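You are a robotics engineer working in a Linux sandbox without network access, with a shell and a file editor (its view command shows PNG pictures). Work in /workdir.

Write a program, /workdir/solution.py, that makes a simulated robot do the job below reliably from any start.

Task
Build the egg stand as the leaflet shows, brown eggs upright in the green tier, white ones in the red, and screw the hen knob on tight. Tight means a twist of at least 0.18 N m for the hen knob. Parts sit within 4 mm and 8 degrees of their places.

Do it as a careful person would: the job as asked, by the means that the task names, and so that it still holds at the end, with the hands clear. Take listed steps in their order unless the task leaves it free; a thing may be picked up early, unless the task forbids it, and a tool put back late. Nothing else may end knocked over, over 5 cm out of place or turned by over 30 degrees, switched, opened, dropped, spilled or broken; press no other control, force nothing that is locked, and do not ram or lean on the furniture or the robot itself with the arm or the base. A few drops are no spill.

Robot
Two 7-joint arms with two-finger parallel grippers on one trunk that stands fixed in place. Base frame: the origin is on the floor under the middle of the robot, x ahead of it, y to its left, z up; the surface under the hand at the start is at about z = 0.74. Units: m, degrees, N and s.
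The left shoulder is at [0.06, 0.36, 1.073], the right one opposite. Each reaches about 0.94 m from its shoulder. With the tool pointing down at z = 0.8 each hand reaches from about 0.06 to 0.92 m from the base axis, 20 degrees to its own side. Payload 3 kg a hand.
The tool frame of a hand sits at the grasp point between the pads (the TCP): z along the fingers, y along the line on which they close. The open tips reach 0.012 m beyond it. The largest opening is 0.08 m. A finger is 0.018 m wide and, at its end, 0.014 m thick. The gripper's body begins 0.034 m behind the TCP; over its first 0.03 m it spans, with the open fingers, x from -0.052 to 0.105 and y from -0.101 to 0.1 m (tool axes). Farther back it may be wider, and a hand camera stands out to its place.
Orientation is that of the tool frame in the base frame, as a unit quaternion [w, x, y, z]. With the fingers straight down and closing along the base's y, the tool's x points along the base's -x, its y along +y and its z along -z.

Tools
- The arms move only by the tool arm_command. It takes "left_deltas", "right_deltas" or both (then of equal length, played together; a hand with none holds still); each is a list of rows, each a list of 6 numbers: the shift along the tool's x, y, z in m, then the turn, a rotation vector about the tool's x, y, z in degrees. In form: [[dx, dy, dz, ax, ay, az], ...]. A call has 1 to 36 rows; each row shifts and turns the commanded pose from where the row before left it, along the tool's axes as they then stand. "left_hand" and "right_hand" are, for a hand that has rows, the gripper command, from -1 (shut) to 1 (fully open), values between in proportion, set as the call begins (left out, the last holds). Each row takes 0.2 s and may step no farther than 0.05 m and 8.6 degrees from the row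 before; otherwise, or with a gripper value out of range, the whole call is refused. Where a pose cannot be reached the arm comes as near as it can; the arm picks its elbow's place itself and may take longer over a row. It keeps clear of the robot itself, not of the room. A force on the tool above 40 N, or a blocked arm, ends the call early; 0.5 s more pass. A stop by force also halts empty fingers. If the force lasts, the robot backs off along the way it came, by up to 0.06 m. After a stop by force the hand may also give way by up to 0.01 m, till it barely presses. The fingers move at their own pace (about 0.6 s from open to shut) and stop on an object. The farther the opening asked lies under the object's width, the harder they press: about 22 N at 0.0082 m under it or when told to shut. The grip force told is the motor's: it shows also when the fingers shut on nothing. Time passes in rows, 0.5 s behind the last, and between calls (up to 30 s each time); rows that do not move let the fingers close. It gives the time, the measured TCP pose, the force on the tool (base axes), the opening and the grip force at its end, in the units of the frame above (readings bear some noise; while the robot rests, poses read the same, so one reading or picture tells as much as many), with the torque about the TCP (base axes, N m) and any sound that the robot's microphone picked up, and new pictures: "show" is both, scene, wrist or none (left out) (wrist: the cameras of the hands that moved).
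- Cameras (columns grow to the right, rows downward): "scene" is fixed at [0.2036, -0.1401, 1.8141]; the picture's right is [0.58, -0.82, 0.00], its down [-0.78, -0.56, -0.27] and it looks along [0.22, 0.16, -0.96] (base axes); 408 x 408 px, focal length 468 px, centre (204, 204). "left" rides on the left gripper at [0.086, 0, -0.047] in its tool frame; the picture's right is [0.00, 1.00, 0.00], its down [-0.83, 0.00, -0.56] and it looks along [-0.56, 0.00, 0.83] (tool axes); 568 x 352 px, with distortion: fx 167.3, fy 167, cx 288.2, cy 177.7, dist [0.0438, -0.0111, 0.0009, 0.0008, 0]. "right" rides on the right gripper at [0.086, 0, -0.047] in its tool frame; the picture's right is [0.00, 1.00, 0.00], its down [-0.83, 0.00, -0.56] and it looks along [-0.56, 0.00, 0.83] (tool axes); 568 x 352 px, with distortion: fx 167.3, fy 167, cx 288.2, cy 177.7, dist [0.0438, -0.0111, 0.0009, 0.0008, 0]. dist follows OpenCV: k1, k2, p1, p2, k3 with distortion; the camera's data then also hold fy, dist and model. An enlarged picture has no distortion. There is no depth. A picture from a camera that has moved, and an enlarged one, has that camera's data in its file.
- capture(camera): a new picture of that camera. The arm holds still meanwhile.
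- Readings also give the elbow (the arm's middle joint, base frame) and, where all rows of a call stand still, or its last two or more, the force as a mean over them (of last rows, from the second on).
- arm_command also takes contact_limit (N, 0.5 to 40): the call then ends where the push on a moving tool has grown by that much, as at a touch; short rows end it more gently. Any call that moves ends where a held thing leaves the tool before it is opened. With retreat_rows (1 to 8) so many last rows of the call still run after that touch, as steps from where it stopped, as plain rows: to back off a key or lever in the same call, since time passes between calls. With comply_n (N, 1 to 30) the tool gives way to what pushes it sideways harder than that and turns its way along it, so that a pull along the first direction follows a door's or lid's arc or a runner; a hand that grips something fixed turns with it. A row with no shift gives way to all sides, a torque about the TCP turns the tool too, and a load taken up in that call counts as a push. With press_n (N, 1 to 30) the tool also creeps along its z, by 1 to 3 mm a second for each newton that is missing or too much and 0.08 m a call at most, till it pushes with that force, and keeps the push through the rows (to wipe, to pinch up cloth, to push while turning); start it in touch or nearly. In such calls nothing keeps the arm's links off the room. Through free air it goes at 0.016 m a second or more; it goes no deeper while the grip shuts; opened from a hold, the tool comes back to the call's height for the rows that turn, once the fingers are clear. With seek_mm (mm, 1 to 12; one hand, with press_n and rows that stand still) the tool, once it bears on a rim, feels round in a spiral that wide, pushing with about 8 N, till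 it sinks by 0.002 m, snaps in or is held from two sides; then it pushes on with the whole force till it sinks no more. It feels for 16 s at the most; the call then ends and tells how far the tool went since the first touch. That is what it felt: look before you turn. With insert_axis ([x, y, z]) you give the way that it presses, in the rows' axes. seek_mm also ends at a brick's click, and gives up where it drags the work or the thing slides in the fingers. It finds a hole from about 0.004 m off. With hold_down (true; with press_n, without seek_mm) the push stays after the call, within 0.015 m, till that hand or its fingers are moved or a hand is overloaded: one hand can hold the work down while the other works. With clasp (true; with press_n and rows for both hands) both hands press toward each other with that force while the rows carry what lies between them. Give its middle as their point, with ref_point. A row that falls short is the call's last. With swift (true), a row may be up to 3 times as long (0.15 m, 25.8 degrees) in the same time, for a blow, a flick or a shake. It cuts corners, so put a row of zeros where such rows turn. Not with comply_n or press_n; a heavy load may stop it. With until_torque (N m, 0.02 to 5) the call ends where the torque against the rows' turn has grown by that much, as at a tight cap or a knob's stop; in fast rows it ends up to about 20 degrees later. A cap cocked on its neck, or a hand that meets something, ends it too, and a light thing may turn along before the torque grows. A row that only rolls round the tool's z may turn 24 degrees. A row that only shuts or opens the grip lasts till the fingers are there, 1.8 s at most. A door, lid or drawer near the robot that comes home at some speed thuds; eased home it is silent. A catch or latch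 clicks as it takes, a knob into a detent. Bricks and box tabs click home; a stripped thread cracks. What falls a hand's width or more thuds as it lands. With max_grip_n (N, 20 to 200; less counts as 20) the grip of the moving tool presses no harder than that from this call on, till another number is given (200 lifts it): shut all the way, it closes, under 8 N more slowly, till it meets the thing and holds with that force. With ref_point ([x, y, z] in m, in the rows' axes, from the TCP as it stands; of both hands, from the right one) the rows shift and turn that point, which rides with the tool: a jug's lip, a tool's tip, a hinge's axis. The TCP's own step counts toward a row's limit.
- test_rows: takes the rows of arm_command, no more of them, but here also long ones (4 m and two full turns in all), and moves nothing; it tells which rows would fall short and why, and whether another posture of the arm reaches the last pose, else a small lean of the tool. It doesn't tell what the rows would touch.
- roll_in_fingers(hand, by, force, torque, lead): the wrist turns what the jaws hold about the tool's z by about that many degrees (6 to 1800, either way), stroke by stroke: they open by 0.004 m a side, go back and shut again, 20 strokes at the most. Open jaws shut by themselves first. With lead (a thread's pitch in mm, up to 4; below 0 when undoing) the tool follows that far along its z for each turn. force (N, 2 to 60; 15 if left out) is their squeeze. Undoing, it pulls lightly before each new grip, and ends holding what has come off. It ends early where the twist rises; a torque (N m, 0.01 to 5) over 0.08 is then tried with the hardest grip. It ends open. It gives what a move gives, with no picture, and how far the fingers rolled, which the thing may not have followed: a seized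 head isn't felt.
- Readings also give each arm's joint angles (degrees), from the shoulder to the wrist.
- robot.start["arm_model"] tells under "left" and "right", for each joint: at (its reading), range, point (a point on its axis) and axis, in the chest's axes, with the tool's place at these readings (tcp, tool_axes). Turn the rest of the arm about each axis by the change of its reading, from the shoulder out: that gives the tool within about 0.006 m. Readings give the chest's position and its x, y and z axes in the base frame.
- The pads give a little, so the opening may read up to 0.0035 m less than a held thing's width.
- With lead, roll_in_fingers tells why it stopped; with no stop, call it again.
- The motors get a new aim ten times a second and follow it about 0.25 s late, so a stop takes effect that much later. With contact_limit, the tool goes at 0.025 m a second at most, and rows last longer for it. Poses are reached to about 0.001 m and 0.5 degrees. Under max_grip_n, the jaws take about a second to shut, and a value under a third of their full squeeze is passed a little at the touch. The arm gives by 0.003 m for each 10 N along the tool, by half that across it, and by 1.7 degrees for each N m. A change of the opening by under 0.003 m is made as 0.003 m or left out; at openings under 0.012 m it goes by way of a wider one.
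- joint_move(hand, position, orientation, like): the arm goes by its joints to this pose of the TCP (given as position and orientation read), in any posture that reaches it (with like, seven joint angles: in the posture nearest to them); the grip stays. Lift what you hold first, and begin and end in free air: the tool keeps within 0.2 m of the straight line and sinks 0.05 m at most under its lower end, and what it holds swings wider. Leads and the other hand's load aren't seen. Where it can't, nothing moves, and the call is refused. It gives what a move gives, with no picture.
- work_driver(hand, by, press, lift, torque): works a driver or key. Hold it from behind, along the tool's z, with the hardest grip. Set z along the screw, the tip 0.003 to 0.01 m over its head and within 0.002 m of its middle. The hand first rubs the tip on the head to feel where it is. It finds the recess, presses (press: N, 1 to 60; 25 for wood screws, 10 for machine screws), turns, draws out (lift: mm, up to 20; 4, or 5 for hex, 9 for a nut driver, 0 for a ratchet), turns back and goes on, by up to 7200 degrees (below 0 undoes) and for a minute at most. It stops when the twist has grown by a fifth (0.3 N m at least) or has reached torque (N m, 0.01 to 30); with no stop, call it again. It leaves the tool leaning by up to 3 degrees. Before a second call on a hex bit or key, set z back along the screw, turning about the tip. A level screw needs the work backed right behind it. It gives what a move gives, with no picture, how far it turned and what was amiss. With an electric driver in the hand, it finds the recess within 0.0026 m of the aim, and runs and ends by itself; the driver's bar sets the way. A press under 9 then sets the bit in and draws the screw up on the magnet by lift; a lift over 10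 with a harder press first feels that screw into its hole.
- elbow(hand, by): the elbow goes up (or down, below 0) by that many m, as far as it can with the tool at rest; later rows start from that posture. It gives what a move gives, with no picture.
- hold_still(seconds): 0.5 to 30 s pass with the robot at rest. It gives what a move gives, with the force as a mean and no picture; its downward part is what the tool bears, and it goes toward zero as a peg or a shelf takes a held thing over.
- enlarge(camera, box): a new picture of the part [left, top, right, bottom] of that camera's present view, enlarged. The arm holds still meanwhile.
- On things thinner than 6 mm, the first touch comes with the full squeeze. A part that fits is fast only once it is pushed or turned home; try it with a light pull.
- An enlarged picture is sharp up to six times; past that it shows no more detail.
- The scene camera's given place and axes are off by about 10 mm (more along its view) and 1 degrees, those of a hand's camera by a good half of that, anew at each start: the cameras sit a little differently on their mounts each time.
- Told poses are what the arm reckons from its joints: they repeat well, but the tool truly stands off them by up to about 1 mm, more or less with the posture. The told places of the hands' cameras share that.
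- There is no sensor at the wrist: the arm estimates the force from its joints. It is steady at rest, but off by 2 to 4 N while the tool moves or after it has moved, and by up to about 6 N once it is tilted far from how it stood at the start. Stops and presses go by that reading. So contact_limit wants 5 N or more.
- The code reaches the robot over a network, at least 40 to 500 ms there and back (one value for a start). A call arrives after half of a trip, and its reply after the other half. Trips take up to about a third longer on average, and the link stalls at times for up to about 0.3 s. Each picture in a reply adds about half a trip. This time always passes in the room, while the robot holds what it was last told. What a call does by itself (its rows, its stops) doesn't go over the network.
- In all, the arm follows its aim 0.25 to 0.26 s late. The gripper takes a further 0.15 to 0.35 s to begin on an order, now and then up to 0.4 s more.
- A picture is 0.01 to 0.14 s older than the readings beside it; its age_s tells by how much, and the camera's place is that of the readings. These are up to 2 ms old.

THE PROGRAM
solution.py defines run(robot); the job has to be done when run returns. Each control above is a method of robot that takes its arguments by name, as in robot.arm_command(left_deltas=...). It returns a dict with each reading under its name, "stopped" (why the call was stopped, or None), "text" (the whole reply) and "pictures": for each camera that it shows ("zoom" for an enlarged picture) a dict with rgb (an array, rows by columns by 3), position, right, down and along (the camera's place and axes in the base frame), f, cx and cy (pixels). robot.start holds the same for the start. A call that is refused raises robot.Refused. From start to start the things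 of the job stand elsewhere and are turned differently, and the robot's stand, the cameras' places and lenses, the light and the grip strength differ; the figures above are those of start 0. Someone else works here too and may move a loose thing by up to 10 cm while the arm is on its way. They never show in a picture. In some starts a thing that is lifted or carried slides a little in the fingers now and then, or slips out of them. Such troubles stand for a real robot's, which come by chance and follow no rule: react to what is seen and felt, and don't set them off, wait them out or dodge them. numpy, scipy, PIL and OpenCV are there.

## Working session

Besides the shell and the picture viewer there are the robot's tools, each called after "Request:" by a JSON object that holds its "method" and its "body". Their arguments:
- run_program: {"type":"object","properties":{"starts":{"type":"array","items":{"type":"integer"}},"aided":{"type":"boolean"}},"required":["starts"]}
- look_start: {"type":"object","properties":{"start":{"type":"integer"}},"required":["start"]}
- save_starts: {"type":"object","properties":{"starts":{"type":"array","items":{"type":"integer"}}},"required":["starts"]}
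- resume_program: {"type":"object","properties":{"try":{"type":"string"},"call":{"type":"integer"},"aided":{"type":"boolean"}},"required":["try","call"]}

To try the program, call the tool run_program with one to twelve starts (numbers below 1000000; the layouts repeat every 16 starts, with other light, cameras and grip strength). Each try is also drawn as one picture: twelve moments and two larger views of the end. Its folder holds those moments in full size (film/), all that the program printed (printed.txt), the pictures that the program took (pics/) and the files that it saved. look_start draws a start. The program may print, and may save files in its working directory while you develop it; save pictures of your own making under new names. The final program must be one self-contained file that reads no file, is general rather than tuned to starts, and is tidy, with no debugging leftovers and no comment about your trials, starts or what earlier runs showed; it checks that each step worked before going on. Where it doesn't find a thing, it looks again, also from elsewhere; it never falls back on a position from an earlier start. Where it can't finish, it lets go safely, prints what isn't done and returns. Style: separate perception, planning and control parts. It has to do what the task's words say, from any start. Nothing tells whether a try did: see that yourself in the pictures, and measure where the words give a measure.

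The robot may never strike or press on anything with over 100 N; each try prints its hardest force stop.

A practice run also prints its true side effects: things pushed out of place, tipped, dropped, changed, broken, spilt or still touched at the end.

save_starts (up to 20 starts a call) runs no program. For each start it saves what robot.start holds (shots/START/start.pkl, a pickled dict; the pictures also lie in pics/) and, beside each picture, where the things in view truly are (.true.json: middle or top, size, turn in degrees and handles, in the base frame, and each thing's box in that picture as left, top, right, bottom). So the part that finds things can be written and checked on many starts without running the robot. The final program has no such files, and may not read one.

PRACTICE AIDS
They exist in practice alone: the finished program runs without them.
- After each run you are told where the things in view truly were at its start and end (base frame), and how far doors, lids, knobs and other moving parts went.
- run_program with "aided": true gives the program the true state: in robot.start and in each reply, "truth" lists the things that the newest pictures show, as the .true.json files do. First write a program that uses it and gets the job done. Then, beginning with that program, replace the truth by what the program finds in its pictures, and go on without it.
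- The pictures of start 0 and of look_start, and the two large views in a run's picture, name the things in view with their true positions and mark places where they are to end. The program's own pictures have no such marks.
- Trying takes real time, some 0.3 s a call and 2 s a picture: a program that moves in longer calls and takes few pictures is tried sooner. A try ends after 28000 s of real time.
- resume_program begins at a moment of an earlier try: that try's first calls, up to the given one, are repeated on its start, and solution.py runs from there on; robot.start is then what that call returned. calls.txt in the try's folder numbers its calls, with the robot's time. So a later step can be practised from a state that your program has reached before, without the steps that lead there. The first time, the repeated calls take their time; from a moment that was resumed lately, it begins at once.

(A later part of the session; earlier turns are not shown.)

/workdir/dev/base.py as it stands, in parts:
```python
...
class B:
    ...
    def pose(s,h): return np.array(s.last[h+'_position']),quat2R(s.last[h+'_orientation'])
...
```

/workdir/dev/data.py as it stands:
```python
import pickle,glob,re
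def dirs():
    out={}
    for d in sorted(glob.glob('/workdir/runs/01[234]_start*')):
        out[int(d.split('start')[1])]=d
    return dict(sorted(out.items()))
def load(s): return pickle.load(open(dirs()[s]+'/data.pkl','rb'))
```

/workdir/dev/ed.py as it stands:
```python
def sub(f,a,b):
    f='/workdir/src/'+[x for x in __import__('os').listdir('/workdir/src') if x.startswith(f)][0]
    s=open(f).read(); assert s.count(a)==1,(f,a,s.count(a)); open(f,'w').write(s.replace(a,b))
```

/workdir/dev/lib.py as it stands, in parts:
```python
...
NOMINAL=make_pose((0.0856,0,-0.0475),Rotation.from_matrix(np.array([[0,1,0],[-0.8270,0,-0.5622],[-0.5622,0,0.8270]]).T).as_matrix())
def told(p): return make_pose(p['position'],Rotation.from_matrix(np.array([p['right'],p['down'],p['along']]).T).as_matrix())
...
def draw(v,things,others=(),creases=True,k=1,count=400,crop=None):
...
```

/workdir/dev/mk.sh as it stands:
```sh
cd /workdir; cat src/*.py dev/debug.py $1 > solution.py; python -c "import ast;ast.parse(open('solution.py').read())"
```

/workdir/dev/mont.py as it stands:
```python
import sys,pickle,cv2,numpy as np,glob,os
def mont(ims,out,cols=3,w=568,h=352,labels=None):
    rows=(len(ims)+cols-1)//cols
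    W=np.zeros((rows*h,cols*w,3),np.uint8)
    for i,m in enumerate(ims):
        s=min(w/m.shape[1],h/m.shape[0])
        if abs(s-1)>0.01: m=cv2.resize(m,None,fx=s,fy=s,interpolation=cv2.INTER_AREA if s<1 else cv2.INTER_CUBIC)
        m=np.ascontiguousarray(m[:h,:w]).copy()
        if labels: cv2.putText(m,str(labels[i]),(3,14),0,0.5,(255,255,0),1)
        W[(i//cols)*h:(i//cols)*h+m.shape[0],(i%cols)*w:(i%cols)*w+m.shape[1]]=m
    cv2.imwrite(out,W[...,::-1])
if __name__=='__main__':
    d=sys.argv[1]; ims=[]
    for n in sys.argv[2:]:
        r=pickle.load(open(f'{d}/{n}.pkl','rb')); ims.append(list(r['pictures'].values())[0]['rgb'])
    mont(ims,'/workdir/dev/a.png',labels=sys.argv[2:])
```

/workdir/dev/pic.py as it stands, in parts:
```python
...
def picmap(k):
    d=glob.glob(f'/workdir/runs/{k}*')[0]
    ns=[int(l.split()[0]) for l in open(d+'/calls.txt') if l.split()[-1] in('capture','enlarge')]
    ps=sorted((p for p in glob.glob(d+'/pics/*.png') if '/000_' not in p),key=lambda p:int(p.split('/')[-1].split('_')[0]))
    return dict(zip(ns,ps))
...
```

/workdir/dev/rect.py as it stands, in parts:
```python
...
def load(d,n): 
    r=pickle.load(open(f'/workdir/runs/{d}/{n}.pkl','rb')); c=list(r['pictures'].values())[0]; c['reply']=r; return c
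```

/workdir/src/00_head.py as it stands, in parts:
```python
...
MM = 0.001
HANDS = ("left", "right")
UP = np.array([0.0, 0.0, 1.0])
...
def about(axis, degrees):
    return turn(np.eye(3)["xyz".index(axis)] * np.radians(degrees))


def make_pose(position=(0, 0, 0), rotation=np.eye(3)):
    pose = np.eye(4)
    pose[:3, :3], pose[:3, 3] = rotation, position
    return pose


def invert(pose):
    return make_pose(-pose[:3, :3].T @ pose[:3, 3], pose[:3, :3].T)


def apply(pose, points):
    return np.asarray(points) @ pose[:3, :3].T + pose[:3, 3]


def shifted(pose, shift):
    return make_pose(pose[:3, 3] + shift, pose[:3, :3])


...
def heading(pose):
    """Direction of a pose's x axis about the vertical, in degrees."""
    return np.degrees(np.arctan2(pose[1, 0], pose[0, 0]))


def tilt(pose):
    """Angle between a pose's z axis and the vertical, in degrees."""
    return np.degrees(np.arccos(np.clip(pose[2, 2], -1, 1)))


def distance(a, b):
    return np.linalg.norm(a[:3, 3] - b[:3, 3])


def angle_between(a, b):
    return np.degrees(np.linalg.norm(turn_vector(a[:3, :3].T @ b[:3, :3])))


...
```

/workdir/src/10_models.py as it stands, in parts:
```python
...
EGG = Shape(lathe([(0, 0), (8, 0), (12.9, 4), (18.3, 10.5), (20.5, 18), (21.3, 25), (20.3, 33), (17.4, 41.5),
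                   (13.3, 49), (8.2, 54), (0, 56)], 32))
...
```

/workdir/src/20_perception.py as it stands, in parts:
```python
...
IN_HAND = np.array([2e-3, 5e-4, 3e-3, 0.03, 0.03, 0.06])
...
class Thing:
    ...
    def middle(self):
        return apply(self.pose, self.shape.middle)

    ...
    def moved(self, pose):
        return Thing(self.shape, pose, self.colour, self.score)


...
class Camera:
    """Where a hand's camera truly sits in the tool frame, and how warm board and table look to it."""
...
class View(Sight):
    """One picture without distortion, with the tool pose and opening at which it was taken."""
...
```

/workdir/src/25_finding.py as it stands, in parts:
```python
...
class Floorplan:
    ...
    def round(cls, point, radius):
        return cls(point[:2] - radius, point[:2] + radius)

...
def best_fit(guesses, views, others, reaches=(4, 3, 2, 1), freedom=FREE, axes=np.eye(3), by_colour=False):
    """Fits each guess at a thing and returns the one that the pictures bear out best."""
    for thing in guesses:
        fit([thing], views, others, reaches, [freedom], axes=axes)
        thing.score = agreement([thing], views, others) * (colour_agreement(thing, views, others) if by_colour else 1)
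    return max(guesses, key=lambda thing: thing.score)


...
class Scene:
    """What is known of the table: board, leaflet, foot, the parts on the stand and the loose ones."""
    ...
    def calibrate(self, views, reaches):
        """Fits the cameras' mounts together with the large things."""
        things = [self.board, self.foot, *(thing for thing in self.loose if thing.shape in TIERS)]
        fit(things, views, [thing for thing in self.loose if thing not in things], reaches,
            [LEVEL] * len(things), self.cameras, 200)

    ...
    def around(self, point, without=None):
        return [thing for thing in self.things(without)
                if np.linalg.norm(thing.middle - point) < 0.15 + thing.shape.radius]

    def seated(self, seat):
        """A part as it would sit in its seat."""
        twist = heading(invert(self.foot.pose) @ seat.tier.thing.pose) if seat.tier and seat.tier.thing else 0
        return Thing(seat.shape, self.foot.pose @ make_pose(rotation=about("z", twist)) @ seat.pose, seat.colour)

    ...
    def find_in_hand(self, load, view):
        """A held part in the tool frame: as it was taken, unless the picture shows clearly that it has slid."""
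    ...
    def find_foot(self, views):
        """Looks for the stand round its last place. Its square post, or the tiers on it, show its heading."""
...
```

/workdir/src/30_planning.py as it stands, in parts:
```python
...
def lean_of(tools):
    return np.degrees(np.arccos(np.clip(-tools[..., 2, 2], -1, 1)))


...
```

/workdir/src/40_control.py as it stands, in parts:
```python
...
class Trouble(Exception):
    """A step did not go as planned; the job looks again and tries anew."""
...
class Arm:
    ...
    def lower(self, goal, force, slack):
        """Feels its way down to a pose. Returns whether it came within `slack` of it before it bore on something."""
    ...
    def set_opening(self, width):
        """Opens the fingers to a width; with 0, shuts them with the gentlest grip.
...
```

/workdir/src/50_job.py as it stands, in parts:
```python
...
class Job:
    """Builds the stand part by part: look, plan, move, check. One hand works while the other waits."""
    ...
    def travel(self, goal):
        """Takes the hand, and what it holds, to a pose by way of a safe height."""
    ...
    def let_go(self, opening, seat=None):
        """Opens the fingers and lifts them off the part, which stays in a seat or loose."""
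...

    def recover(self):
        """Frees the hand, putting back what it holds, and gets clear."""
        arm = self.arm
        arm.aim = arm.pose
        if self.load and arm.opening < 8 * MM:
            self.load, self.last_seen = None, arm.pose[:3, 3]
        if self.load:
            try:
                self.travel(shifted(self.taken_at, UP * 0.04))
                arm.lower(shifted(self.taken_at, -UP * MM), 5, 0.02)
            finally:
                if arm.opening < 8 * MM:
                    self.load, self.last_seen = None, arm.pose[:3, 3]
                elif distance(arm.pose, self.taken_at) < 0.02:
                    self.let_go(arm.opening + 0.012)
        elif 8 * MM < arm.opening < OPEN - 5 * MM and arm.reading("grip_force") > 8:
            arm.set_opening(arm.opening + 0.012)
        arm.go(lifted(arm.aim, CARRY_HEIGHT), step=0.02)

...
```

View /workdir/dev/end029.png

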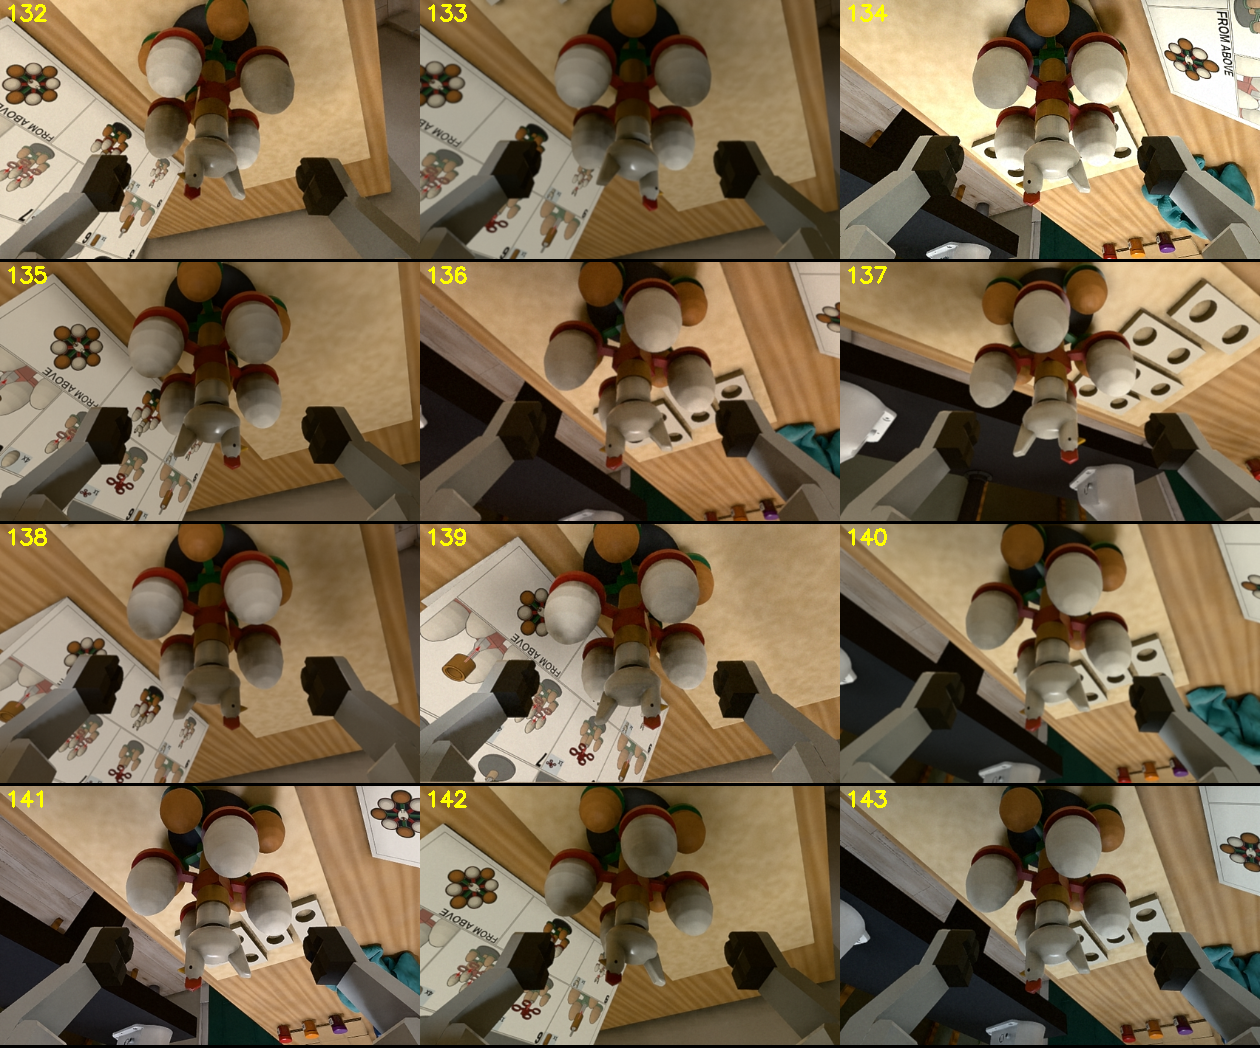

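```bash
cd /workdir && python - <<'E'
L=[l.split() for l in open('runs/029_start137/calls.txt')]
s=''; last=0
for n,t,_,k in L[120:330]:
    s+= f' [{n}E]' if k=='enlarge' else ' J' if k=='joint_move' else f' {float(t)-last:.0f}'
    last=float(t)
print(s)
E
ls runs/029_start137/pics | grep png | sed -n '40,50p'; cat dev/pic.py
```

```text
 333 1 1 J [125E] J [127E] J J [130E] J [132E] J [134E] 2 1 4 2 2 5 [141E] 1 5 1 2 1 1 J [149E] J [151E] J [153E] J [155E] J 1 [158E] 2 1 4 2 2 4 [165E] 1 2 1 2 2 [171E] 1 2 1 2 2 [177E] 1 2 1 1 4 2 2 1 2 2 J [189E] J [191E] J [193E] J [195E] J [197E] J [199E] J J [202E] J [204E] J 1 [207E] 2 1 4 2 2 7 [214E] 1 3 1 2 2 1 J [222E] J [224E] J [226E] J [228E] J 1 [231E] 2 1 4 2 2 4 [238E] 1 3 1 2 2 1 1 J 1 [248E] J [250E] J [252E] J [254E] J 2 [257E] 2 1 4 2 2 6 [264E] 1 3 1 2 2 1 J [272E] J [274E] J J [277E] J [279E] J 1 [282E] 2 1 4 2 2 4 [289E] 1 3 2 2 2 2 J [297E] J [299E] J [301E] J [303E] J [305E] 2 1 4 2 2 5 [312E] 1 6 1 2 1 1 J [320E] J [322E] J [324E] J [326E] J [328E] 2 1
114_zoom.png
122_zoom.png
131_zoom.png
133_zoom.png
136_zoom.png
144_zoom.png
153_zoom.png
155_zoom.png
158_zoom.png
161_zoom.png
163_zoom.png
import sys,glob,cv2
sys.path.insert(0,'/workdir/dev')
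from mont import mont
def picmap(k):
    d=glob.glob(f'/workdir/runs/{k}*')[0]
    ns=[int(l.split()[0]) for l in open(d+'/calls.txt') if l.split()[-1] in('capture','enlarge')]
    ps=sorted((p for p in glob.glob(d+'/pics/*.png') if '/000_' not in p),key=lambda p:int(p.split('/')[-1].split('_')[0]))
    return dict(zip(ns,ps))
if __name__=='__main__':
    ims=[];lab=[]
    for a in sys.argv[1:]:
        if '_' in a: M=picmap(a); continue
        n=max(x for x in M if x<=int(a)); ims.append(cv2.imread(M[n])[...,::-1]); lab.append(n)
    mont(ims,'/workdir/dev/a.png',labels=lab,cols=3 if len(ims)>4 else 2)
```

```bash
cd /workdir && python dev/pic.py 029_start137 155 158 165 171 177 189 195 199 207
```

```text
(no output)
```

View /workdir/dev/a.png

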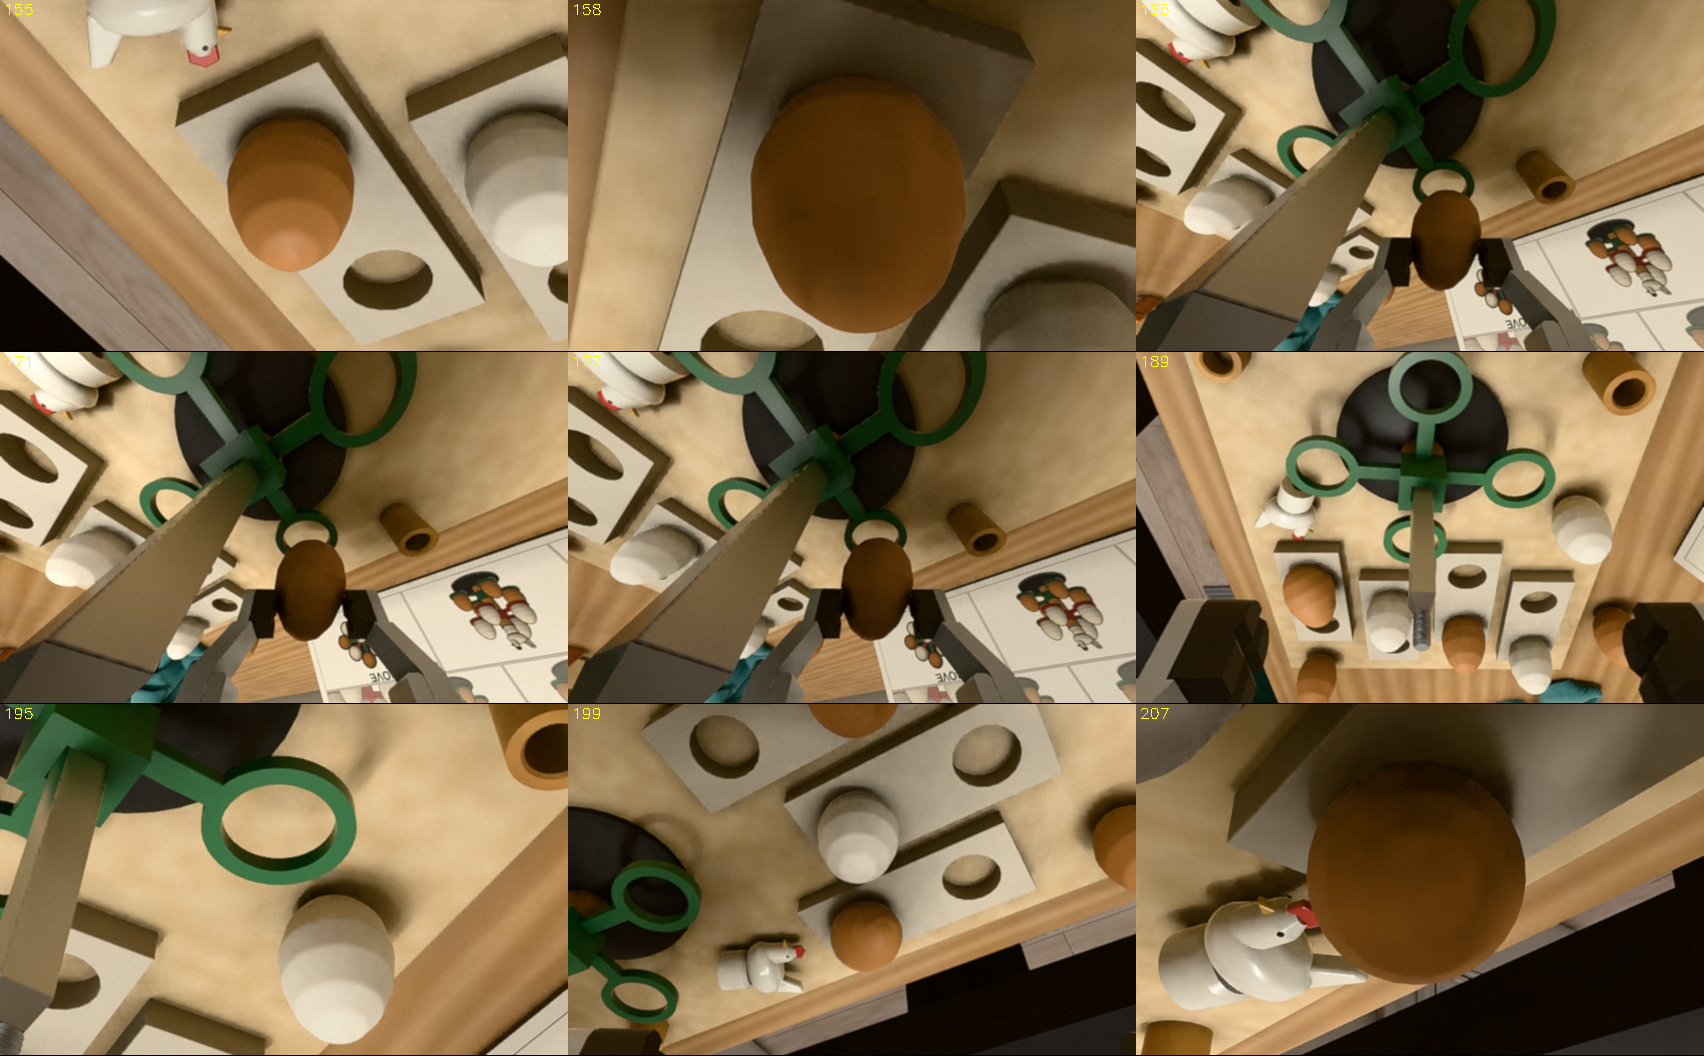

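```bash
cd /workdir/dev && cat > t39.py <<'E'
from lib import *
import json, pic
M=pic.picmap('029_start137')
for n in (165,171,177,214):
    p=json.load(open(M[n][:-4]+'.json')); 
    if n==165: print(list(p))
    cam=told(p); tool=cam@invert(NOMINAL)
    top=apply(invert(tool),[(0.464,0.099,0.749+0.1556),(0.464,0.099,0.749+0.133)])*1000
    print(n,'tcp',tool[:3,3]*1000,'lean',lean_of(tool).round(1),'yaw',heading(tool).round(),'post top / shoulder in tool',top[0],top[1])
E
python t39.py; cd ..; cp solution.py /tmp/keep.py; cat > solution.py <<'E'
def run(robot):
    print("\n".join(l for l in robot.start["text"].splitlines() if any(w in l for w in ("_position", "orientation", "force", "torque", "stopped"))))
E
```

```text
['position', 'right', 'down', 'along', 'f', 'cx', 'cy', 'age_s']
165 tcp [528.9   91.7  847.85] lean 0.3 yaw 143.0 post top / shoulder in tool [ 56.09 -33.43 -56.76] [ 56.16 -33.32 -34.16]
171 tcp [529.48  92.94 847.39] lean 0.3 yaw 143.0 post top / shoulder in tool [ 56.13 -34.8  -56.89] [ 56.08 -34.68 -34.29]
177 tcp [528.07  92.82 847.98] lean 0.4 yaw 144.0 post top / shoulder in tool [ 55.23 -33.45 -56.39] [ 55.23 -33.3  -33.79]
214 tcp [530.3   96.84 850.26] lean 23.8 yaw -139.0 post top / shoulder in tool [ 66.13  45.6  -30.01] [57.   45.52 -9.34]
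```

Request:
{"method": "resume_program", "body": {"try": "029_start137", "call": 169}}

```text
start 137: the program ran to its end; ended at 419 s after 0 calls; force stops 0; side effects: tree brown egg0 is still touched; picture: runs/030_start137/film.png
truly, at the start (base frame, m): egg stand foot middle [0.464, 0.099, 0.827], turned 173.0 degrees; short collar middle [0.34, 0.168, 0.758], turned 176.0 degrees; large egg tier middle [0.54, 0.4, 0.761], turned -45.0 degrees; breakfast egg middle [0.365, -0.04, 0.781], turned -90.0 degrees; breakfast egg middle [0.35, -0.203, 0.777], turned 66.0 degrees; breakfast egg middle [0.505, -0.115, 0.781], turned -90.0 degrees; breakfast egg middle [0.66, -0.125, 0.768], turned 34.0 degrees; long collar middle [0.582, 0.159, 0.769], turned -119.0 degrees; small egg tier middle [0.385, 0.4, 0.761], turned -90.0 degrees; breakfast egg middle [0.34, 0.112, 0.777], turned -163.0 degrees; breakfast egg middle [0.435, -0.077, 0.781], turned -90.0 degrees; breakfast egg middle [0.586, 0.036, 0.777], turned 24.0 degrees; breakfast egg middle [0.575, -0.152, 0.781], turned -90.0 degrees; short collar middle [0.475, 0.233, 0.758], turned -8.0 degrees; hen knob middle [0.36, 0.038, 0.762], turned -23.0 degrees; teal t-shirt middle [0.659, -0.389, 0.775], its own corners (two of the hem, then the upper outer ends) [[0.683, -0.449, 0.741], [0.636, -0.398, 0.741], [0.67, -0.283, 0.741], [0.698, -0.364, 0.741]], the middle of its top edge [0.68, -0.373, 0.817], 17% lying open
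truly, at the end (base frame, m): egg stand foot middle [0.464, 0.099, 0.827], turned 173.0 degrees; short collar middle [0.34, 0.168, 0.758], turned 176.0 degrees; large egg tier middle [0.464, 0.099, 0.798], turned -97.0 degrees; breakfast egg middle [0.531, 0.089, 0.807], turned -58.0 degrees; breakfast egg middle [0.35, -0.203, 0.777], turned 66.0 degrees; breakfast egg middle [0.505, -0.115, 0.781], turned -90.0 degrees; breakfast egg middle [0.66, -0.125, 0.768], turned 34.0 degrees; long collar middle [0.582, 0.159, 0.769], turned -119.0 degrees; small egg tier middle [0.385, 0.4, 0.761], turned -90.0 degrees; breakfast egg middle [0.346, 0.257, 0.777], turned -133.0 degrees; breakfast egg middle [0.435, -0.077, 0.781], turned -90.0 degrees; breakfast egg middle [0.586, 0.036, 0.777], turned 24.0 degrees; breakfast egg middle [0.575, -0.152, 0.781], turned -90.0 degrees; short collar middle [0.464, 0.099, 0.776], turned -15.0 degrees; hen knob middle [0.36, 0.038, 0.762], turned -23.0 degrees; egg stand parts board middle [0.47, 0.16, 0.751], turned -90.0 degrees
left_position: [0.5273, 0.0922, 0.8289]
left_orientation: [0.001, 0.314, 0.949, -0.003]
left_wrist_force: [1.6, 2.3, -0.3]
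left_ft_torque: [-0.3, 0.3, -0.04]
left_grip_force: 15.6
right_position: [0.2799, -0.5301, 1.2003]
right_orientation: [0.001, 0.708, -0.707, -0.001]
right_wrist_force: [0.6, 0.3, -1.1]
right_ft_torque: [-0.05, 0.19, -0.14]
right_grip_force: 0.0
stopped in row 4 (left hand): the force on the tool changed by as much as was asked; the commanded pose now lies on the row's line, as far along as the tool got
```

```bash
cd /workdir && cp dev/solution_029.py solution.py && md5sum solution.py
```

```text
135bdd6dc5d64b708e1fca965d37201f  solution.py
```

```bash
cd /workdir && python dev/pic.py 029_start137 165 238 177 264; ls runs/030_start137 runs/030_start137/film | head -30
```

```text
runs/030_start137:
calls.txt
film
film.png
printed.txt
solution.py

runs/030_start137/film:
00_0s.png
01_18s.png
02_38s.png
03_58s.png
04_78s.png
05_107s.png
06_150s.png
07_202s.png
08_261s.png
09_313s.png
10_366s.png
11_419s.png
```

View /workdir/dev/a.png

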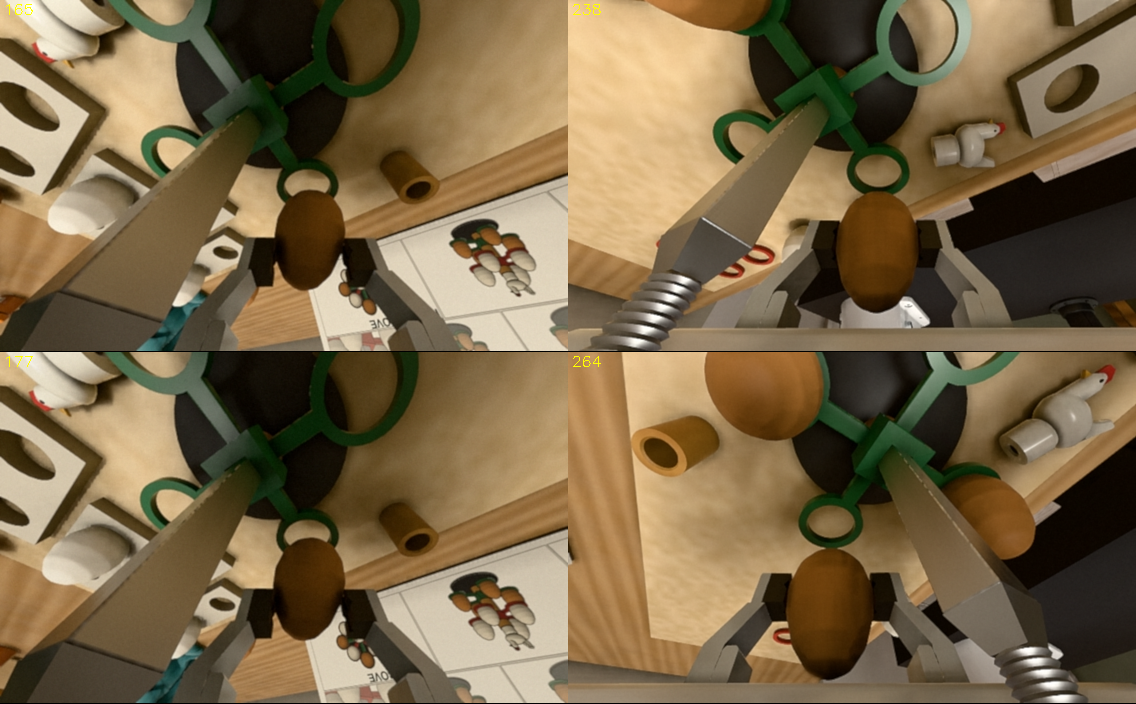

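```bash
cd /workdir/dev && cat > t40.py <<'E'
from lib import *
import json, pic
M=pic.picmap('029_start137'); ns=sorted(M)
cams={h:Camera(NOMINAL.copy()) for h in HANDS}
def view(n,hand,opening=0.08):
    p=json.load(open(M[n][:-4]+'.json')); p['rgb']=cv2.imread(M[n])[...,::-1].copy()
    return View(p,cams[hand],told(p)@invert(NOMINAL),opening)
V=[view(n,'left' if 'left' in M[n] else 'right') for n in ns[:10]]
S=Scene(V,[cams[h] for h in HANDS])
V+=[view(n,h) for n,h in zip(ns[10:14],('left','left','right','right'))]
S.find_foot(V); S.calibrate(V,(3,2,1)); print(S.foot.pose[:3,3],[(c.mount[:3,3]-NOMINAL[:3,3])*1000 for c in cams.values()])
for seat in S.seats[:2]: seat.thing=S.seated(seat)
S.loose=[]
for n in (165,171,177,238,264):
  for hand in HANDS:
    v=view(n,hand,0.04); axes=v.tool[:3,:3]; others=S.around(v.tool[:3,3])
    load=Thing(EGG,invert(v.tool)@make_pose(v.tool[:3,3]-UP*0.0245+axes[2]*0.003*np.sign(-axes[2,2])*0-UP*0.003),'brown')
    o=[]
    for drop in range(0,29,4):
        t=best_fit([load.moved(v.tool@make_pose(-axes[2]*drop*MM)@load.pose)],[v],others,(4,3,2,1) if drop else (3,2,1,1),IN_HAND,axes)
        o.append(f'{drop}:{(v.tool[2,3]-t.middle[2])*1000:.0f}/{t.score:.2f}')
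    r=S.find_in_hand(load,v)
    print(n,hand,*o,'->',(r.middle*1000).round(),round(r.score,2),r is load)
E
OMP_NUM_THREADS=1 python t40.py; grep -h "in hand" ../runs/02[458]*/log.txt | sed -E 's/.*in hand (UNSEEN )?shift\[ *([-0-9.]+) +([-0-9.]+) +([-0-9.]+) *\] turn([0-9.]+) ([a-z_]+).* s([0-9.]+) ERR(.*)/\1 \2 \3 \4 \5 \6 \7 \8/' | awk '{n=NF} ($1=="UNSEEN") || ($1*$1+$2*$2+$3*$3>16) || $4>6'
```

```text
[0.46 0.1  0.75] [array([-2.08, -5.92,  6.29]), array([ 6.57,  3.3 , -6.58])]
165 left 0:-0/0.30 4:3/0.37 8:8/0.31 12:11/0.30 16:17/0.44 20:18/0.39 24:22/0.37 28:27/0.29 -> [-0. -0. -0.] 0.0 True
165 right 0:-1/0.28 4:4/0.39 8:7/0.32 12:12/0.35 16:16/0.33 20:20/0.34 24:24/0.34 28:27/0.33 -> [-0. -0. -0.] 0.0 True
171 left 0:-0/0.32 4:4/0.34 8:7/0.28 12:12/0.35 16:17/0.41 20:19/0.38 24:24/0.39 28:29/0.34 -> [ 0. -0. -0.] 0.0 True
171 right 0:-1/0.32 4:4/0.42 8:8/0.36 12:12/0.36 16:16/0.34 20:19/0.35 24:23/0.33 28:28/0.34 -> [ 0. -0. -0.] 0.0 True
177 left 0:0/0.31 4:4/0.37 8:8/0.35 12:12/0.35 16:18/0.36 20:19/0.35 24:24/0.35 28:27/0.36 -> [ 0. -0. -0.] 0.0 True
177 right 0:-0/0.36 4:4/0.39 8:7/0.34 12:12/0.34 16:15/0.31 20:20/0.33 24:23/0.32 28:28/0.32 -> [ 0. -0. -0.] 0.0 True
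238 left 0:-0/0.33 4:4/0.34 8:8/0.32 12:11/0.33 16:16/0.28 20:19/0.31 24:25/0.33 28:27/0.39 -> [-0. -0. -0.] 0.0 True
238 right 0:3/0.74 4:3/0.73 8:7/0.29 12:11/0.34 16:16/0.29 20:20/0.31 24:23/0.28 28:28/0.33 -> [-1. -0.  3.] 0.74 False
264 left 0:-0/0.31 4:4/0.31 8:7/0.30 12:11/0.32 16:17/0.33 20:20/0.32 24:23/0.34 28:27/0.32 -> [ 0. -0. -0.] 0.0 True
264 right 0:-1/0.78 4:3/0.32 8:7/0.40 12:11/0.33 16:15/0.44 20:20/0.28 24:24/0.32 28:27/0.42 -> [-1. -0. -1.] 0.78 False
 0.5 0.1 5.5 0.1 green_tier 0.83 [-0.7 -0.4  0.8] tt0 dyaw-0.4
UNSEEN  0. 0. 0. 0.0 egg 0.85 [-2.8  4.7  0.3] tt4
UNSEEN  0. 0. 0. 0.0 egg 0.89 [ 0.2 -0.7  0.2] tt4
 -3.3 -0.1 2.8 0.5 hen 0.65 [-0.6  1.  -2.3] tt2
 -0.2 -0.1 5.3 0.4 red_tier 0.77 [-0.5  0.4  0.2] tt0 dyaw-0.6
 -3.8 -0.1 2. 0.3 hen 0.56 [-2.   0.9 -2.7] tt5
UNSEEN  0. 0. 0. 0.0 long_collar 0.82 [-0.3  0.6  1. ] tt90
UNSEEN  0. 0. 0. 0.0 egg 0.88 [2.3 1.8 0.6] tt4
UNSEEN  0. 0. 0. 0.0 hen 0.80 [ 1.  -0.2 -0.4] tt2
UNSEEN  0. 0. 0. 0.0 hen 0.80 [-0.  -1.   1.3] tt5
 0.6 0.1 -1.2 7.9 long_collar 0.62 [-2.8  1.4  0.3] tt174
UNSEEN  0. 0. 0. 0.0 hen 0.73 [-0.7 -0.3  1.1] tt1
 -0.7 0.1 4.4 0.1 egg 0.56 [-0.3 -0.8 -4.2] tt97
UNSEEN  0. 0. 0. 0.0 red_tier 0.86 [-0.2  0.2  7. ] tt0 dyaw-0.1
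UNSEEN  0. 0. 0. 0.0 egg 0.89 [-0.1 -0.7  0. ] tt0
UNSEEN  0. 0. 0. 0.0 hen 0.79 [ 1.  -0.3 -1.2] tt4
UNSEEN  0. 0. 0. 0.0 hen 0.78 [-0.3  0.7 -0.2] tt4
```

```bash
cd /workdir/dev && sed -n '1,13p' t40.py > t41.py && cat >> t41.py <<'E'
ims=[]
for n in (165,171,177):
    v=view(n,'left',0.036); axes=v.tool[:3,:3]; others=S.around(v.tool[:3,3]); R=[]
    for drop,x,sw in product(range(0,29,4),range(-12,13,4),(-20,0,20)):
        t=Thing(EGG,make_pose(v.tool[:3,3]-UP*drop*MM+axes[:,0]*x*MM,axes@about('y',sw)@axes.T)@make_pose(-EGG.middle),'brown')
        R.append(best_fit([t],[v],others,(3,2,1),IN_HAND,axes))
    R.sort(key=lambda t:-t.score)
    for t in R[:3]: print(n,apply(invert(v.tool),t.middle)*1000,round(tilt(t.pose),1),round(t.score,2))
    ims.append(draw(v,[R[0]],others,k=3,crop=60))
mont(ims,'/workdir/dev/a.png',cols=3)
E
OMP_NUM_THREADS=1 python t41.py
```

```text
[0.46 0.1  0.75] [array([-2.08, -5.92,  6.29]), array([ 6.57,  3.3 , -6.58])]
165 [ 0.98  0.19 16.69] 0.2 0.45
165 [ 4.37  0.08 29.37] 20.1 0.43
165 [12.86  0.16 24.72] 19.8 0.43
171 [ 8.17  0.11 12.68] 20.0 0.45
171 [-0.19  0.14 15.76] 20.0 0.45
171 [-7.8   0.11 24.02] 20.0 0.44
177 [-8.3   0.24 28.57] 20.1 0.48
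177 [ 0.04  0.09 16.06] 19.9 0.45
177 [-3.73  0.09 17.37] 20.0 0.44
```

View /workdir/dev/a.png

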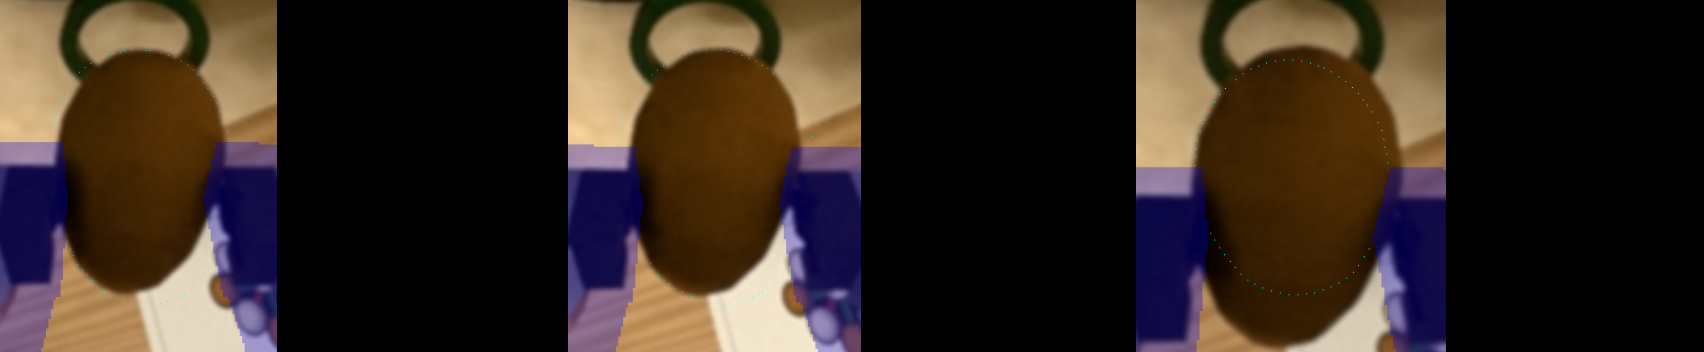

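```bash
cd /workdir/dev && python - <<'E'
from ed import sub
s=open('/workdir/src/50_job.py').read()
a=s.index('    def recover(self):'); b=s.index('        elif 8 * MM < arm.opening')
sub('50',s[a:b],'''    def holds(self):
        """Whether a part is still between the fingers. If it is gone, the search will begin under the hand."""
        if self.load and self.arm.opening < 8 * MM:
            self.load, self.last_seen = None, self.arm.pose[:3, 3]
        return bool(self.load)

    def recover(self):
        """Frees the hand, setting what it holds down where it was taken, and gets clear."""
        arm = self.arm
        arm.aim = arm.pose
        if self.load:
            arm.set_opening(0)
        if self.holds() and (distance(arm.pose, self.taken_at) > 0.035 or angle_between(arm.pose, self.taken_at) > 3):
            self.travel(shifted(self.taken_at, UP * 0.04))
        if self.holds():
            arm.lower(shifted(self.taken_at, -UP * MM), 5, 0.02)
        if self.holds():
            self.let_go(arm.opening + 0.012)
''')
E
cat > inject.py <<'E'

MOST_TROUBLES = 14
_line_up, _count = Job.line_up, [0]
def _faulty(self, plan):
    _count[0] += 1
    if _count[0] == 2: raise Trouble("INJECTED right after the lift")
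    tool = _line_up(self, plan)
    if _count[0] == 5:
        self.taken_at = shifted(self.taken_at, -UP * 0.025)
        raise Trouble("INJECTED slide of 25 mm")
    if _count[0] in (10, 18): raise Trouble("INJECTED over the goal")
    return tool
Job.line_up = _faulty
E
cd ..; grep -nE '.{121,}' src/*.py; sed -n '/def holds/,/def build/p' src/50_job.py; bash dev/mk.sh dev/inject.py
```

```text
    def holds(self):
        """Whether a part is still between the fingers. If it is gone, the search will begin under the hand."""
        if self.load and self.arm.opening < 8 * MM:
            self.load, self.last_seen = None, self.arm.pose[:3, 3]
        return bool(self.load)

    def recover(self):
        """Frees the hand, setting what it holds down where it was taken, and gets clear."""
        arm = self.arm
        arm.aim = arm.pose
        if self.load:
            arm.set_opening(0)
        if self.holds() and (distance(arm.pose, self.taken_at) > 0.035 or angle_between(arm.pose, self.taken_at) > 3):
            self.travel(shifted(self.taken_at, UP * 0.04))
        if self.holds():
            arm.lower(shifted(self.taken_at, -UP * MM), 5, 0.02)
        if self.holds():
            self.let_go(arm.opening + 0.012)
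        elif 8 * MM < arm.opening < OPEN - 5 * MM and arm.reading("grip_force") > 8:
            arm.set_opening(arm.opening + 0.012)
        arm.go(lifted(arm.aim, CARRY_HEIGHT), step=0.02)

    def build(self):
```

Request:
{"method": "run_program", "body": {"starts": [128,129,130,131], "aided": true}}

```text
start 128: the program ran to its end; ended at 1463 s after 705 calls; force stops 1, the hardest at 40 N; side effects: none; picture: runs/031_start128/film.png
truly, at the start (base frame, m): egg stand foot middle [0.561, 0.136, 0.827], turned -111.0 degrees; short collar middle [0.35, 0.291, 0.758], turned 30.0 degrees; large egg tier middle [0.54, 0.4, 0.761], turned -45.0 degrees; breakfast egg middle [0.432, 0.13, 0.777], turned -3.0 degrees; breakfast egg middle [0.344, -0.182, 0.777], turned 35.0 degrees; breakfast egg middle [0.505, -0.115, 0.781], turned -90.0 degrees; breakfast egg middle [0.674, -0.102, 0.768], turned 100.0 degrees; long collar middle [0.53, 0.26, 0.769], turned -90.0 degrees; small egg tier middle [0.385, 0.4, 0.761], turned -90.0 degrees; breakfast egg middle [0.365, -0.115, 0.781], turned -90.0 degrees; breakfast egg middle [0.435, -0.077, 0.781], turned -90.0 degrees; breakfast egg middle [0.622, 0.0, 0.777], turned 116.0 degrees; breakfast egg middle [0.575, -0.152, 0.781], turned -90.0 degrees; short collar middle [0.311, 0.02, 0.758], turned 175.0 degrees; hen knob middle [0.393, 0.022, 0.762], turned 180.0 degrees; egg stand leaflet middle [0.801, 0.197, 0.873], turned -92.0 degrees
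truly, at the end (base frame, m): egg stand foot middle [0.561, 0.136, 0.827], turned -111.0 degrees; short collar middle [0.561, 0.136, 0.776], turned 8.0 degrees; large egg tier middle [0.562, 0.136, 0.797], turned 157.0 degrees; breakfast egg middle [0.621, 0.111, 0.808], turned -53.0 degrees; breakfast egg middle [0.537, 0.077, 0.809], turned 60.0 degrees; breakfast egg middle [0.503, 0.162, 0.809], turned -57.0 degrees; breakfast egg middle [0.587, 0.195, 0.808], turned 126.0 degrees; long collar middle [0.561, 0.136, 0.829], turned -96.0 degrees; small egg tier middle [0.561, 0.136, 0.861], turned 158.0 degrees; breakfast egg middle [0.583, 0.087, 0.873], turned -58.0 degrees; breakfast egg middle [0.512, 0.115, 0.872], turned -127.0 degrees; breakfast egg middle [0.611, 0.158, 0.872], turned 52.0 degrees; breakfast egg middle [0.54, 0.186, 0.872], turned -67.0 degrees; short collar middle [0.561, 0.136, 0.882], turned 123.0 degrees; hen knob middle [0.562, 0.136, 0.92], turned 129.0 degrees
Trying again: INJECTED right after the lift.
Trying again: INJECTED slide of 25 mm.
Trying again: INJECTED over the goal.
Trying again: INJECTED over the goal.
The egg stand is built and the hen knob is tight.
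calls 705 clock 1463 real 1796 cpu 165

start 129: the program ran to its end; ended at 1702 s after 804 calls; force stops 0; side effects: none; picture: runs/031_start129/film.png
truly, at the start (base frame, m): egg stand foot middle [0.668, 0.115, 0.827], turned -43.0 degrees; short collar middle [0.43, 0.204, 0.758], turned -30.0 degrees; large egg tier middle [0.669, 0.444, 0.761], turned 87.0 degrees; breakfast egg middle [0.526, -0.012, 0.777], turned -128.0 degrees; breakfast egg middle [0.443, 0.13, 0.777], turned -53.0 degrees; breakfast egg middle [0.605, -0.115, 0.781], turned -90.0 degrees; breakfast egg middle [0.675, -0.078, 0.781], turned -90.0 degrees; long collar middle [0.651, 0.24, 0.769], turned -68.0 degrees; small egg tier middle [0.485, 0.4, 0.761], turned -90.0 degrees; breakfast egg middle [0.425, 0.034, 0.777], turned 159.0 degrees; breakfast egg middle [0.458, -0.214, 0.777], turned -47.0 degrees; breakfast egg middle [0.605, -0.04, 0.781], turned -90.0 degrees; breakfast egg middle [0.771, -0.099, 0.768], turned 40.0 degrees; short collar middle [0.417, 0.298, 0.758], turned 117.0 degrees; hen knob middle [0.497, 0.065, 0.762], turned 87.0 degrees; egg stand parts board middle [0.57, 0.16, 0.751], turned -90.0 degrees
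truly, at the end (base frame, m): egg stand foot middle [0.668, 0.115, 0.827], turned -43.0 degrees; short collar middle [0.667, 0.116, 0.776], turned -28.0 degrees; large egg tier middle [0.668, 0.116, 0.797], turned 136.0 degrees; breakfast egg middle [0.712, 0.162, 0.808], turned -44.0 degrees; breakfast egg middle [0.622, 0.16, 0.809], turned -36.0 degrees; breakfast egg middle [0.714, 0.071, 0.808], turned -74.0 degrees; breakfast egg middle [0.623, 0.069, 0.808], turned -44.0 degrees; long collar middle [0.668, 0.116, 0.829], turned 95.0 degrees; small egg tier middle [0.668, 0.115, 0.861], turned -133.0 degrees; breakfast egg middle [0.614, 0.113, 0.873], turned 131.0 degrees; breakfast egg middle [0.722, 0.118, 0.873], turned -16.0 degrees; breakfast egg middle [0.666, 0.169, 0.872], turned 62.0 degrees; breakfast egg middle [0.67, 0.061, 0.873], turned 68.0 degrees; short collar middle [0.669, 0.114, 0.882], turned 59.0 degrees; hen knob middle [0.668, 0.115, 0.92], turned 125.0 degrees
Trying again: the fingers met something on their way down.
Trying again: INJECTED right after the lift.
Trying again: INJECTED slide of 25 mm.
Trying again: the left hand was stopped: stopped in row 4 (left hand): the held thing left the tool; the commanded pose is now the measured one.
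Trying again: INJECTED over the goal.
Trying again: INJECTED over the goal.
The egg stand is built and the hen knob is tight.
calls 804 clock 1702 real 2169 cpu 239

start 130: the program ran to its end; ended at 1935 s after 813 calls; force stops 0; side effects: none; picture: runs/031_start130/film.png
truly, at the start (base frame, m): egg stand foot middle [0.56, 0.19, 0.827], turned -90.0 degrees; short collar middle [0.352, 0.181, 0.755], turned 12.0 degrees; large egg tier middle [0.59, 0.45, 0.761], turned -45.0 degrees; breakfast egg middle [0.461, 0.082, 0.777], turned 12.0 degrees; breakfast egg middle [0.485, -0.102, 0.781], turned -90.0 degrees; breakfast egg middle [0.37, 0.104, 0.777], turned 66.0 degrees; breakfast egg middle [0.718, -0.076, 0.768], turned -19.0 degrees; long collar middle [0.649, 0.285, 0.769], turned 78.0 degrees; small egg tier middle [0.435, 0.45, 0.761], turned -90.0 degrees; breakfast egg middle [0.393, -0.154, 0.777], turned 47.0 degrees; breakfast egg middle [0.485, -0.027, 0.781], turned -90.0 degrees; breakfast egg middle [0.644, 0.085, 0.777], turned -38.0 degrees; breakfast egg middle [0.625, -0.102, 0.781], turned -90.0 degrees; short collar middle [0.433, 0.322, 0.758], turned -4.0 degrees; hen knob middle [0.558, 0.01, 0.778], turned -124.0 degrees; teal t-shirt middle [0.709, -0.339, 0.775], its own corners (two of the hem, then the upper outer ends) [[0.733, -0.399, 0.741], [0.686, -0.348, 0.741], [0.72, -0.233, 0.741], [0.748, -0.314, 0.741]], the middle of its top edge [0.73, -0.323, 0.817], 17% lying open
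truly, at the end (base frame, m): egg stand foot middle [0.56, 0.19, 0.827], turned -90.0 degrees; short collar middle [0.561, 0.19, 0.882], turned -65.0 degrees; large egg tier middle [0.561, 0.191, 0.797], turned 179.0 degrees; breakfast egg middle [0.56, 0.127, 0.809], turned 34.0 degrees; breakfast egg middle [0.497, 0.191, 0.809], turned -25.0 degrees; breakfast egg middle [0.625, 0.19, 0.809], turned 82.0 degrees; breakfast egg middle [0.562, 0.255, 0.808], turned 178.0 degrees; long collar middle [0.56, 0.191, 0.829], turned 137.0 degrees; small egg tier middle [0.56, 0.19, 0.861], turned 178.0 degrees; breakfast egg middle [0.597, 0.151, 0.873], turned 62.0 degrees; breakfast egg middle [0.521, 0.153, 0.873], turned -79.0 degrees; breakfast egg middle [0.6, 0.227, 0.873], turned -83.0 degrees; breakfast egg middle [0.523, 0.23, 0.873], turned -57.0 degrees; short collar middle [0.56, 0.191, 0.776], turned -19.0 degrees; hen knob middle [0.56, 0.191, 0.92], turned -59.0 degrees
Trying again: INJECTED right after the lift.
Trying again: the part is not where it was.
Trying again: INJECTED slide of 25 mm.
Trying again: INJECTED over the goal.
Trying again: INJECTED over the goal.
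Trying again: no upper short collar is found that a hand can take.
The egg stand is built and the hen knob is tight.
calls 813 clock 1935 real 2436 cpu 500

start 131: the program ran to its end; ended at 1423 s after 711 calls; force stops 0; side effects: none; picture: runs/031_start131/film.png
truly, at the start (base frame, m): egg stand foot middle [0.651, 0.182, 0.827], turned -5.0 degrees; short collar middle [0.448, 0.171, 0.755], turned 121.0 degrees; large egg tier middle [0.689, 0.504, 0.761], turned -45.0 degrees; breakfast egg middle [0.511, 0.066, 0.781], turned -90.0 degrees; breakfast egg middle [0.475, -0.093, 0.777], turned 164.0 degrees; breakfast egg middle [0.65, -0.01, 0.781], turned -90.0 degrees; breakfast egg middle [0.721, 0.027, 0.781], turned -90.0 degrees; long collar middle [0.803, 0.322, 0.754], turned 87.0 degrees; small egg tier middle [0.534, 0.506, 0.761], turned -90.0 degrees; breakfast egg middle [0.51, -0.009, 0.781], turned -90.0 degrees; breakfast egg middle [0.633, 0.312, 0.777], turned 19.0 degrees; breakfast egg middle [0.765, 0.172, 0.777], turned 99.0 degrees; breakfast egg middle [0.8, -0.043, 0.768], turned 176.0 degrees; short collar middle [0.559, 0.282, 0.758], turned -4.0 degrees; hen knob middle [0.523, 0.156, 0.762], turned -165.0 degrees; egg stand parts board middle [0.617, 0.265, 0.751], turned -90.0 degrees
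truly, at the end (base frame, m): egg stand foot middle [0.65, 0.181, 0.827], turned -5.0 degrees; short collar middle [0.65, 0.181, 0.776], turned 1.0 degrees; large egg tier middle [0.65, 0.182, 0.797], turned -96.0 degrees; breakfast egg middle [0.586, 0.188, 0.808], turned -37.0 degrees; breakfast egg middle [0.643, 0.118, 0.809], turned -172.0 degrees; breakfast egg middle [0.657, 0.245, 0.808], turned -66.0 degrees; breakfast egg middle [0.714, 0.175, 0.809], turned -100.0 degrees; long collar middle [0.65, 0.181, 0.829], turned -156.0 degrees; small egg tier middle [0.65, 0.181, 0.861], turned 175.0 degrees; breakfast egg middle [0.615, 0.222, 0.872], turned -80.0 degrees; breakfast egg middle [0.691, 0.216, 0.872], turned -20.0 degrees; breakfast egg middle [0.609, 0.146, 0.873], turned 97.0 degrees; breakfast egg middle [0.685, 0.14, 0.873], turned -142.0 degrees; short collar middle [0.65, 0.181, 0.882], turned -71.0 degrees; hen knob middle [0.651, 0.181, 0.92], turned 145.0 degrees
Trying again: INJECTED right after the lift.
Trying again: INJECTED slide of 25 mm.
Trying again: INJECTED over the goal.
Trying again: INJECTED over the goal.
The egg stand is built and the hen knob is tight.
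calls 711 clock 1423 real 1771 cpu 203
```

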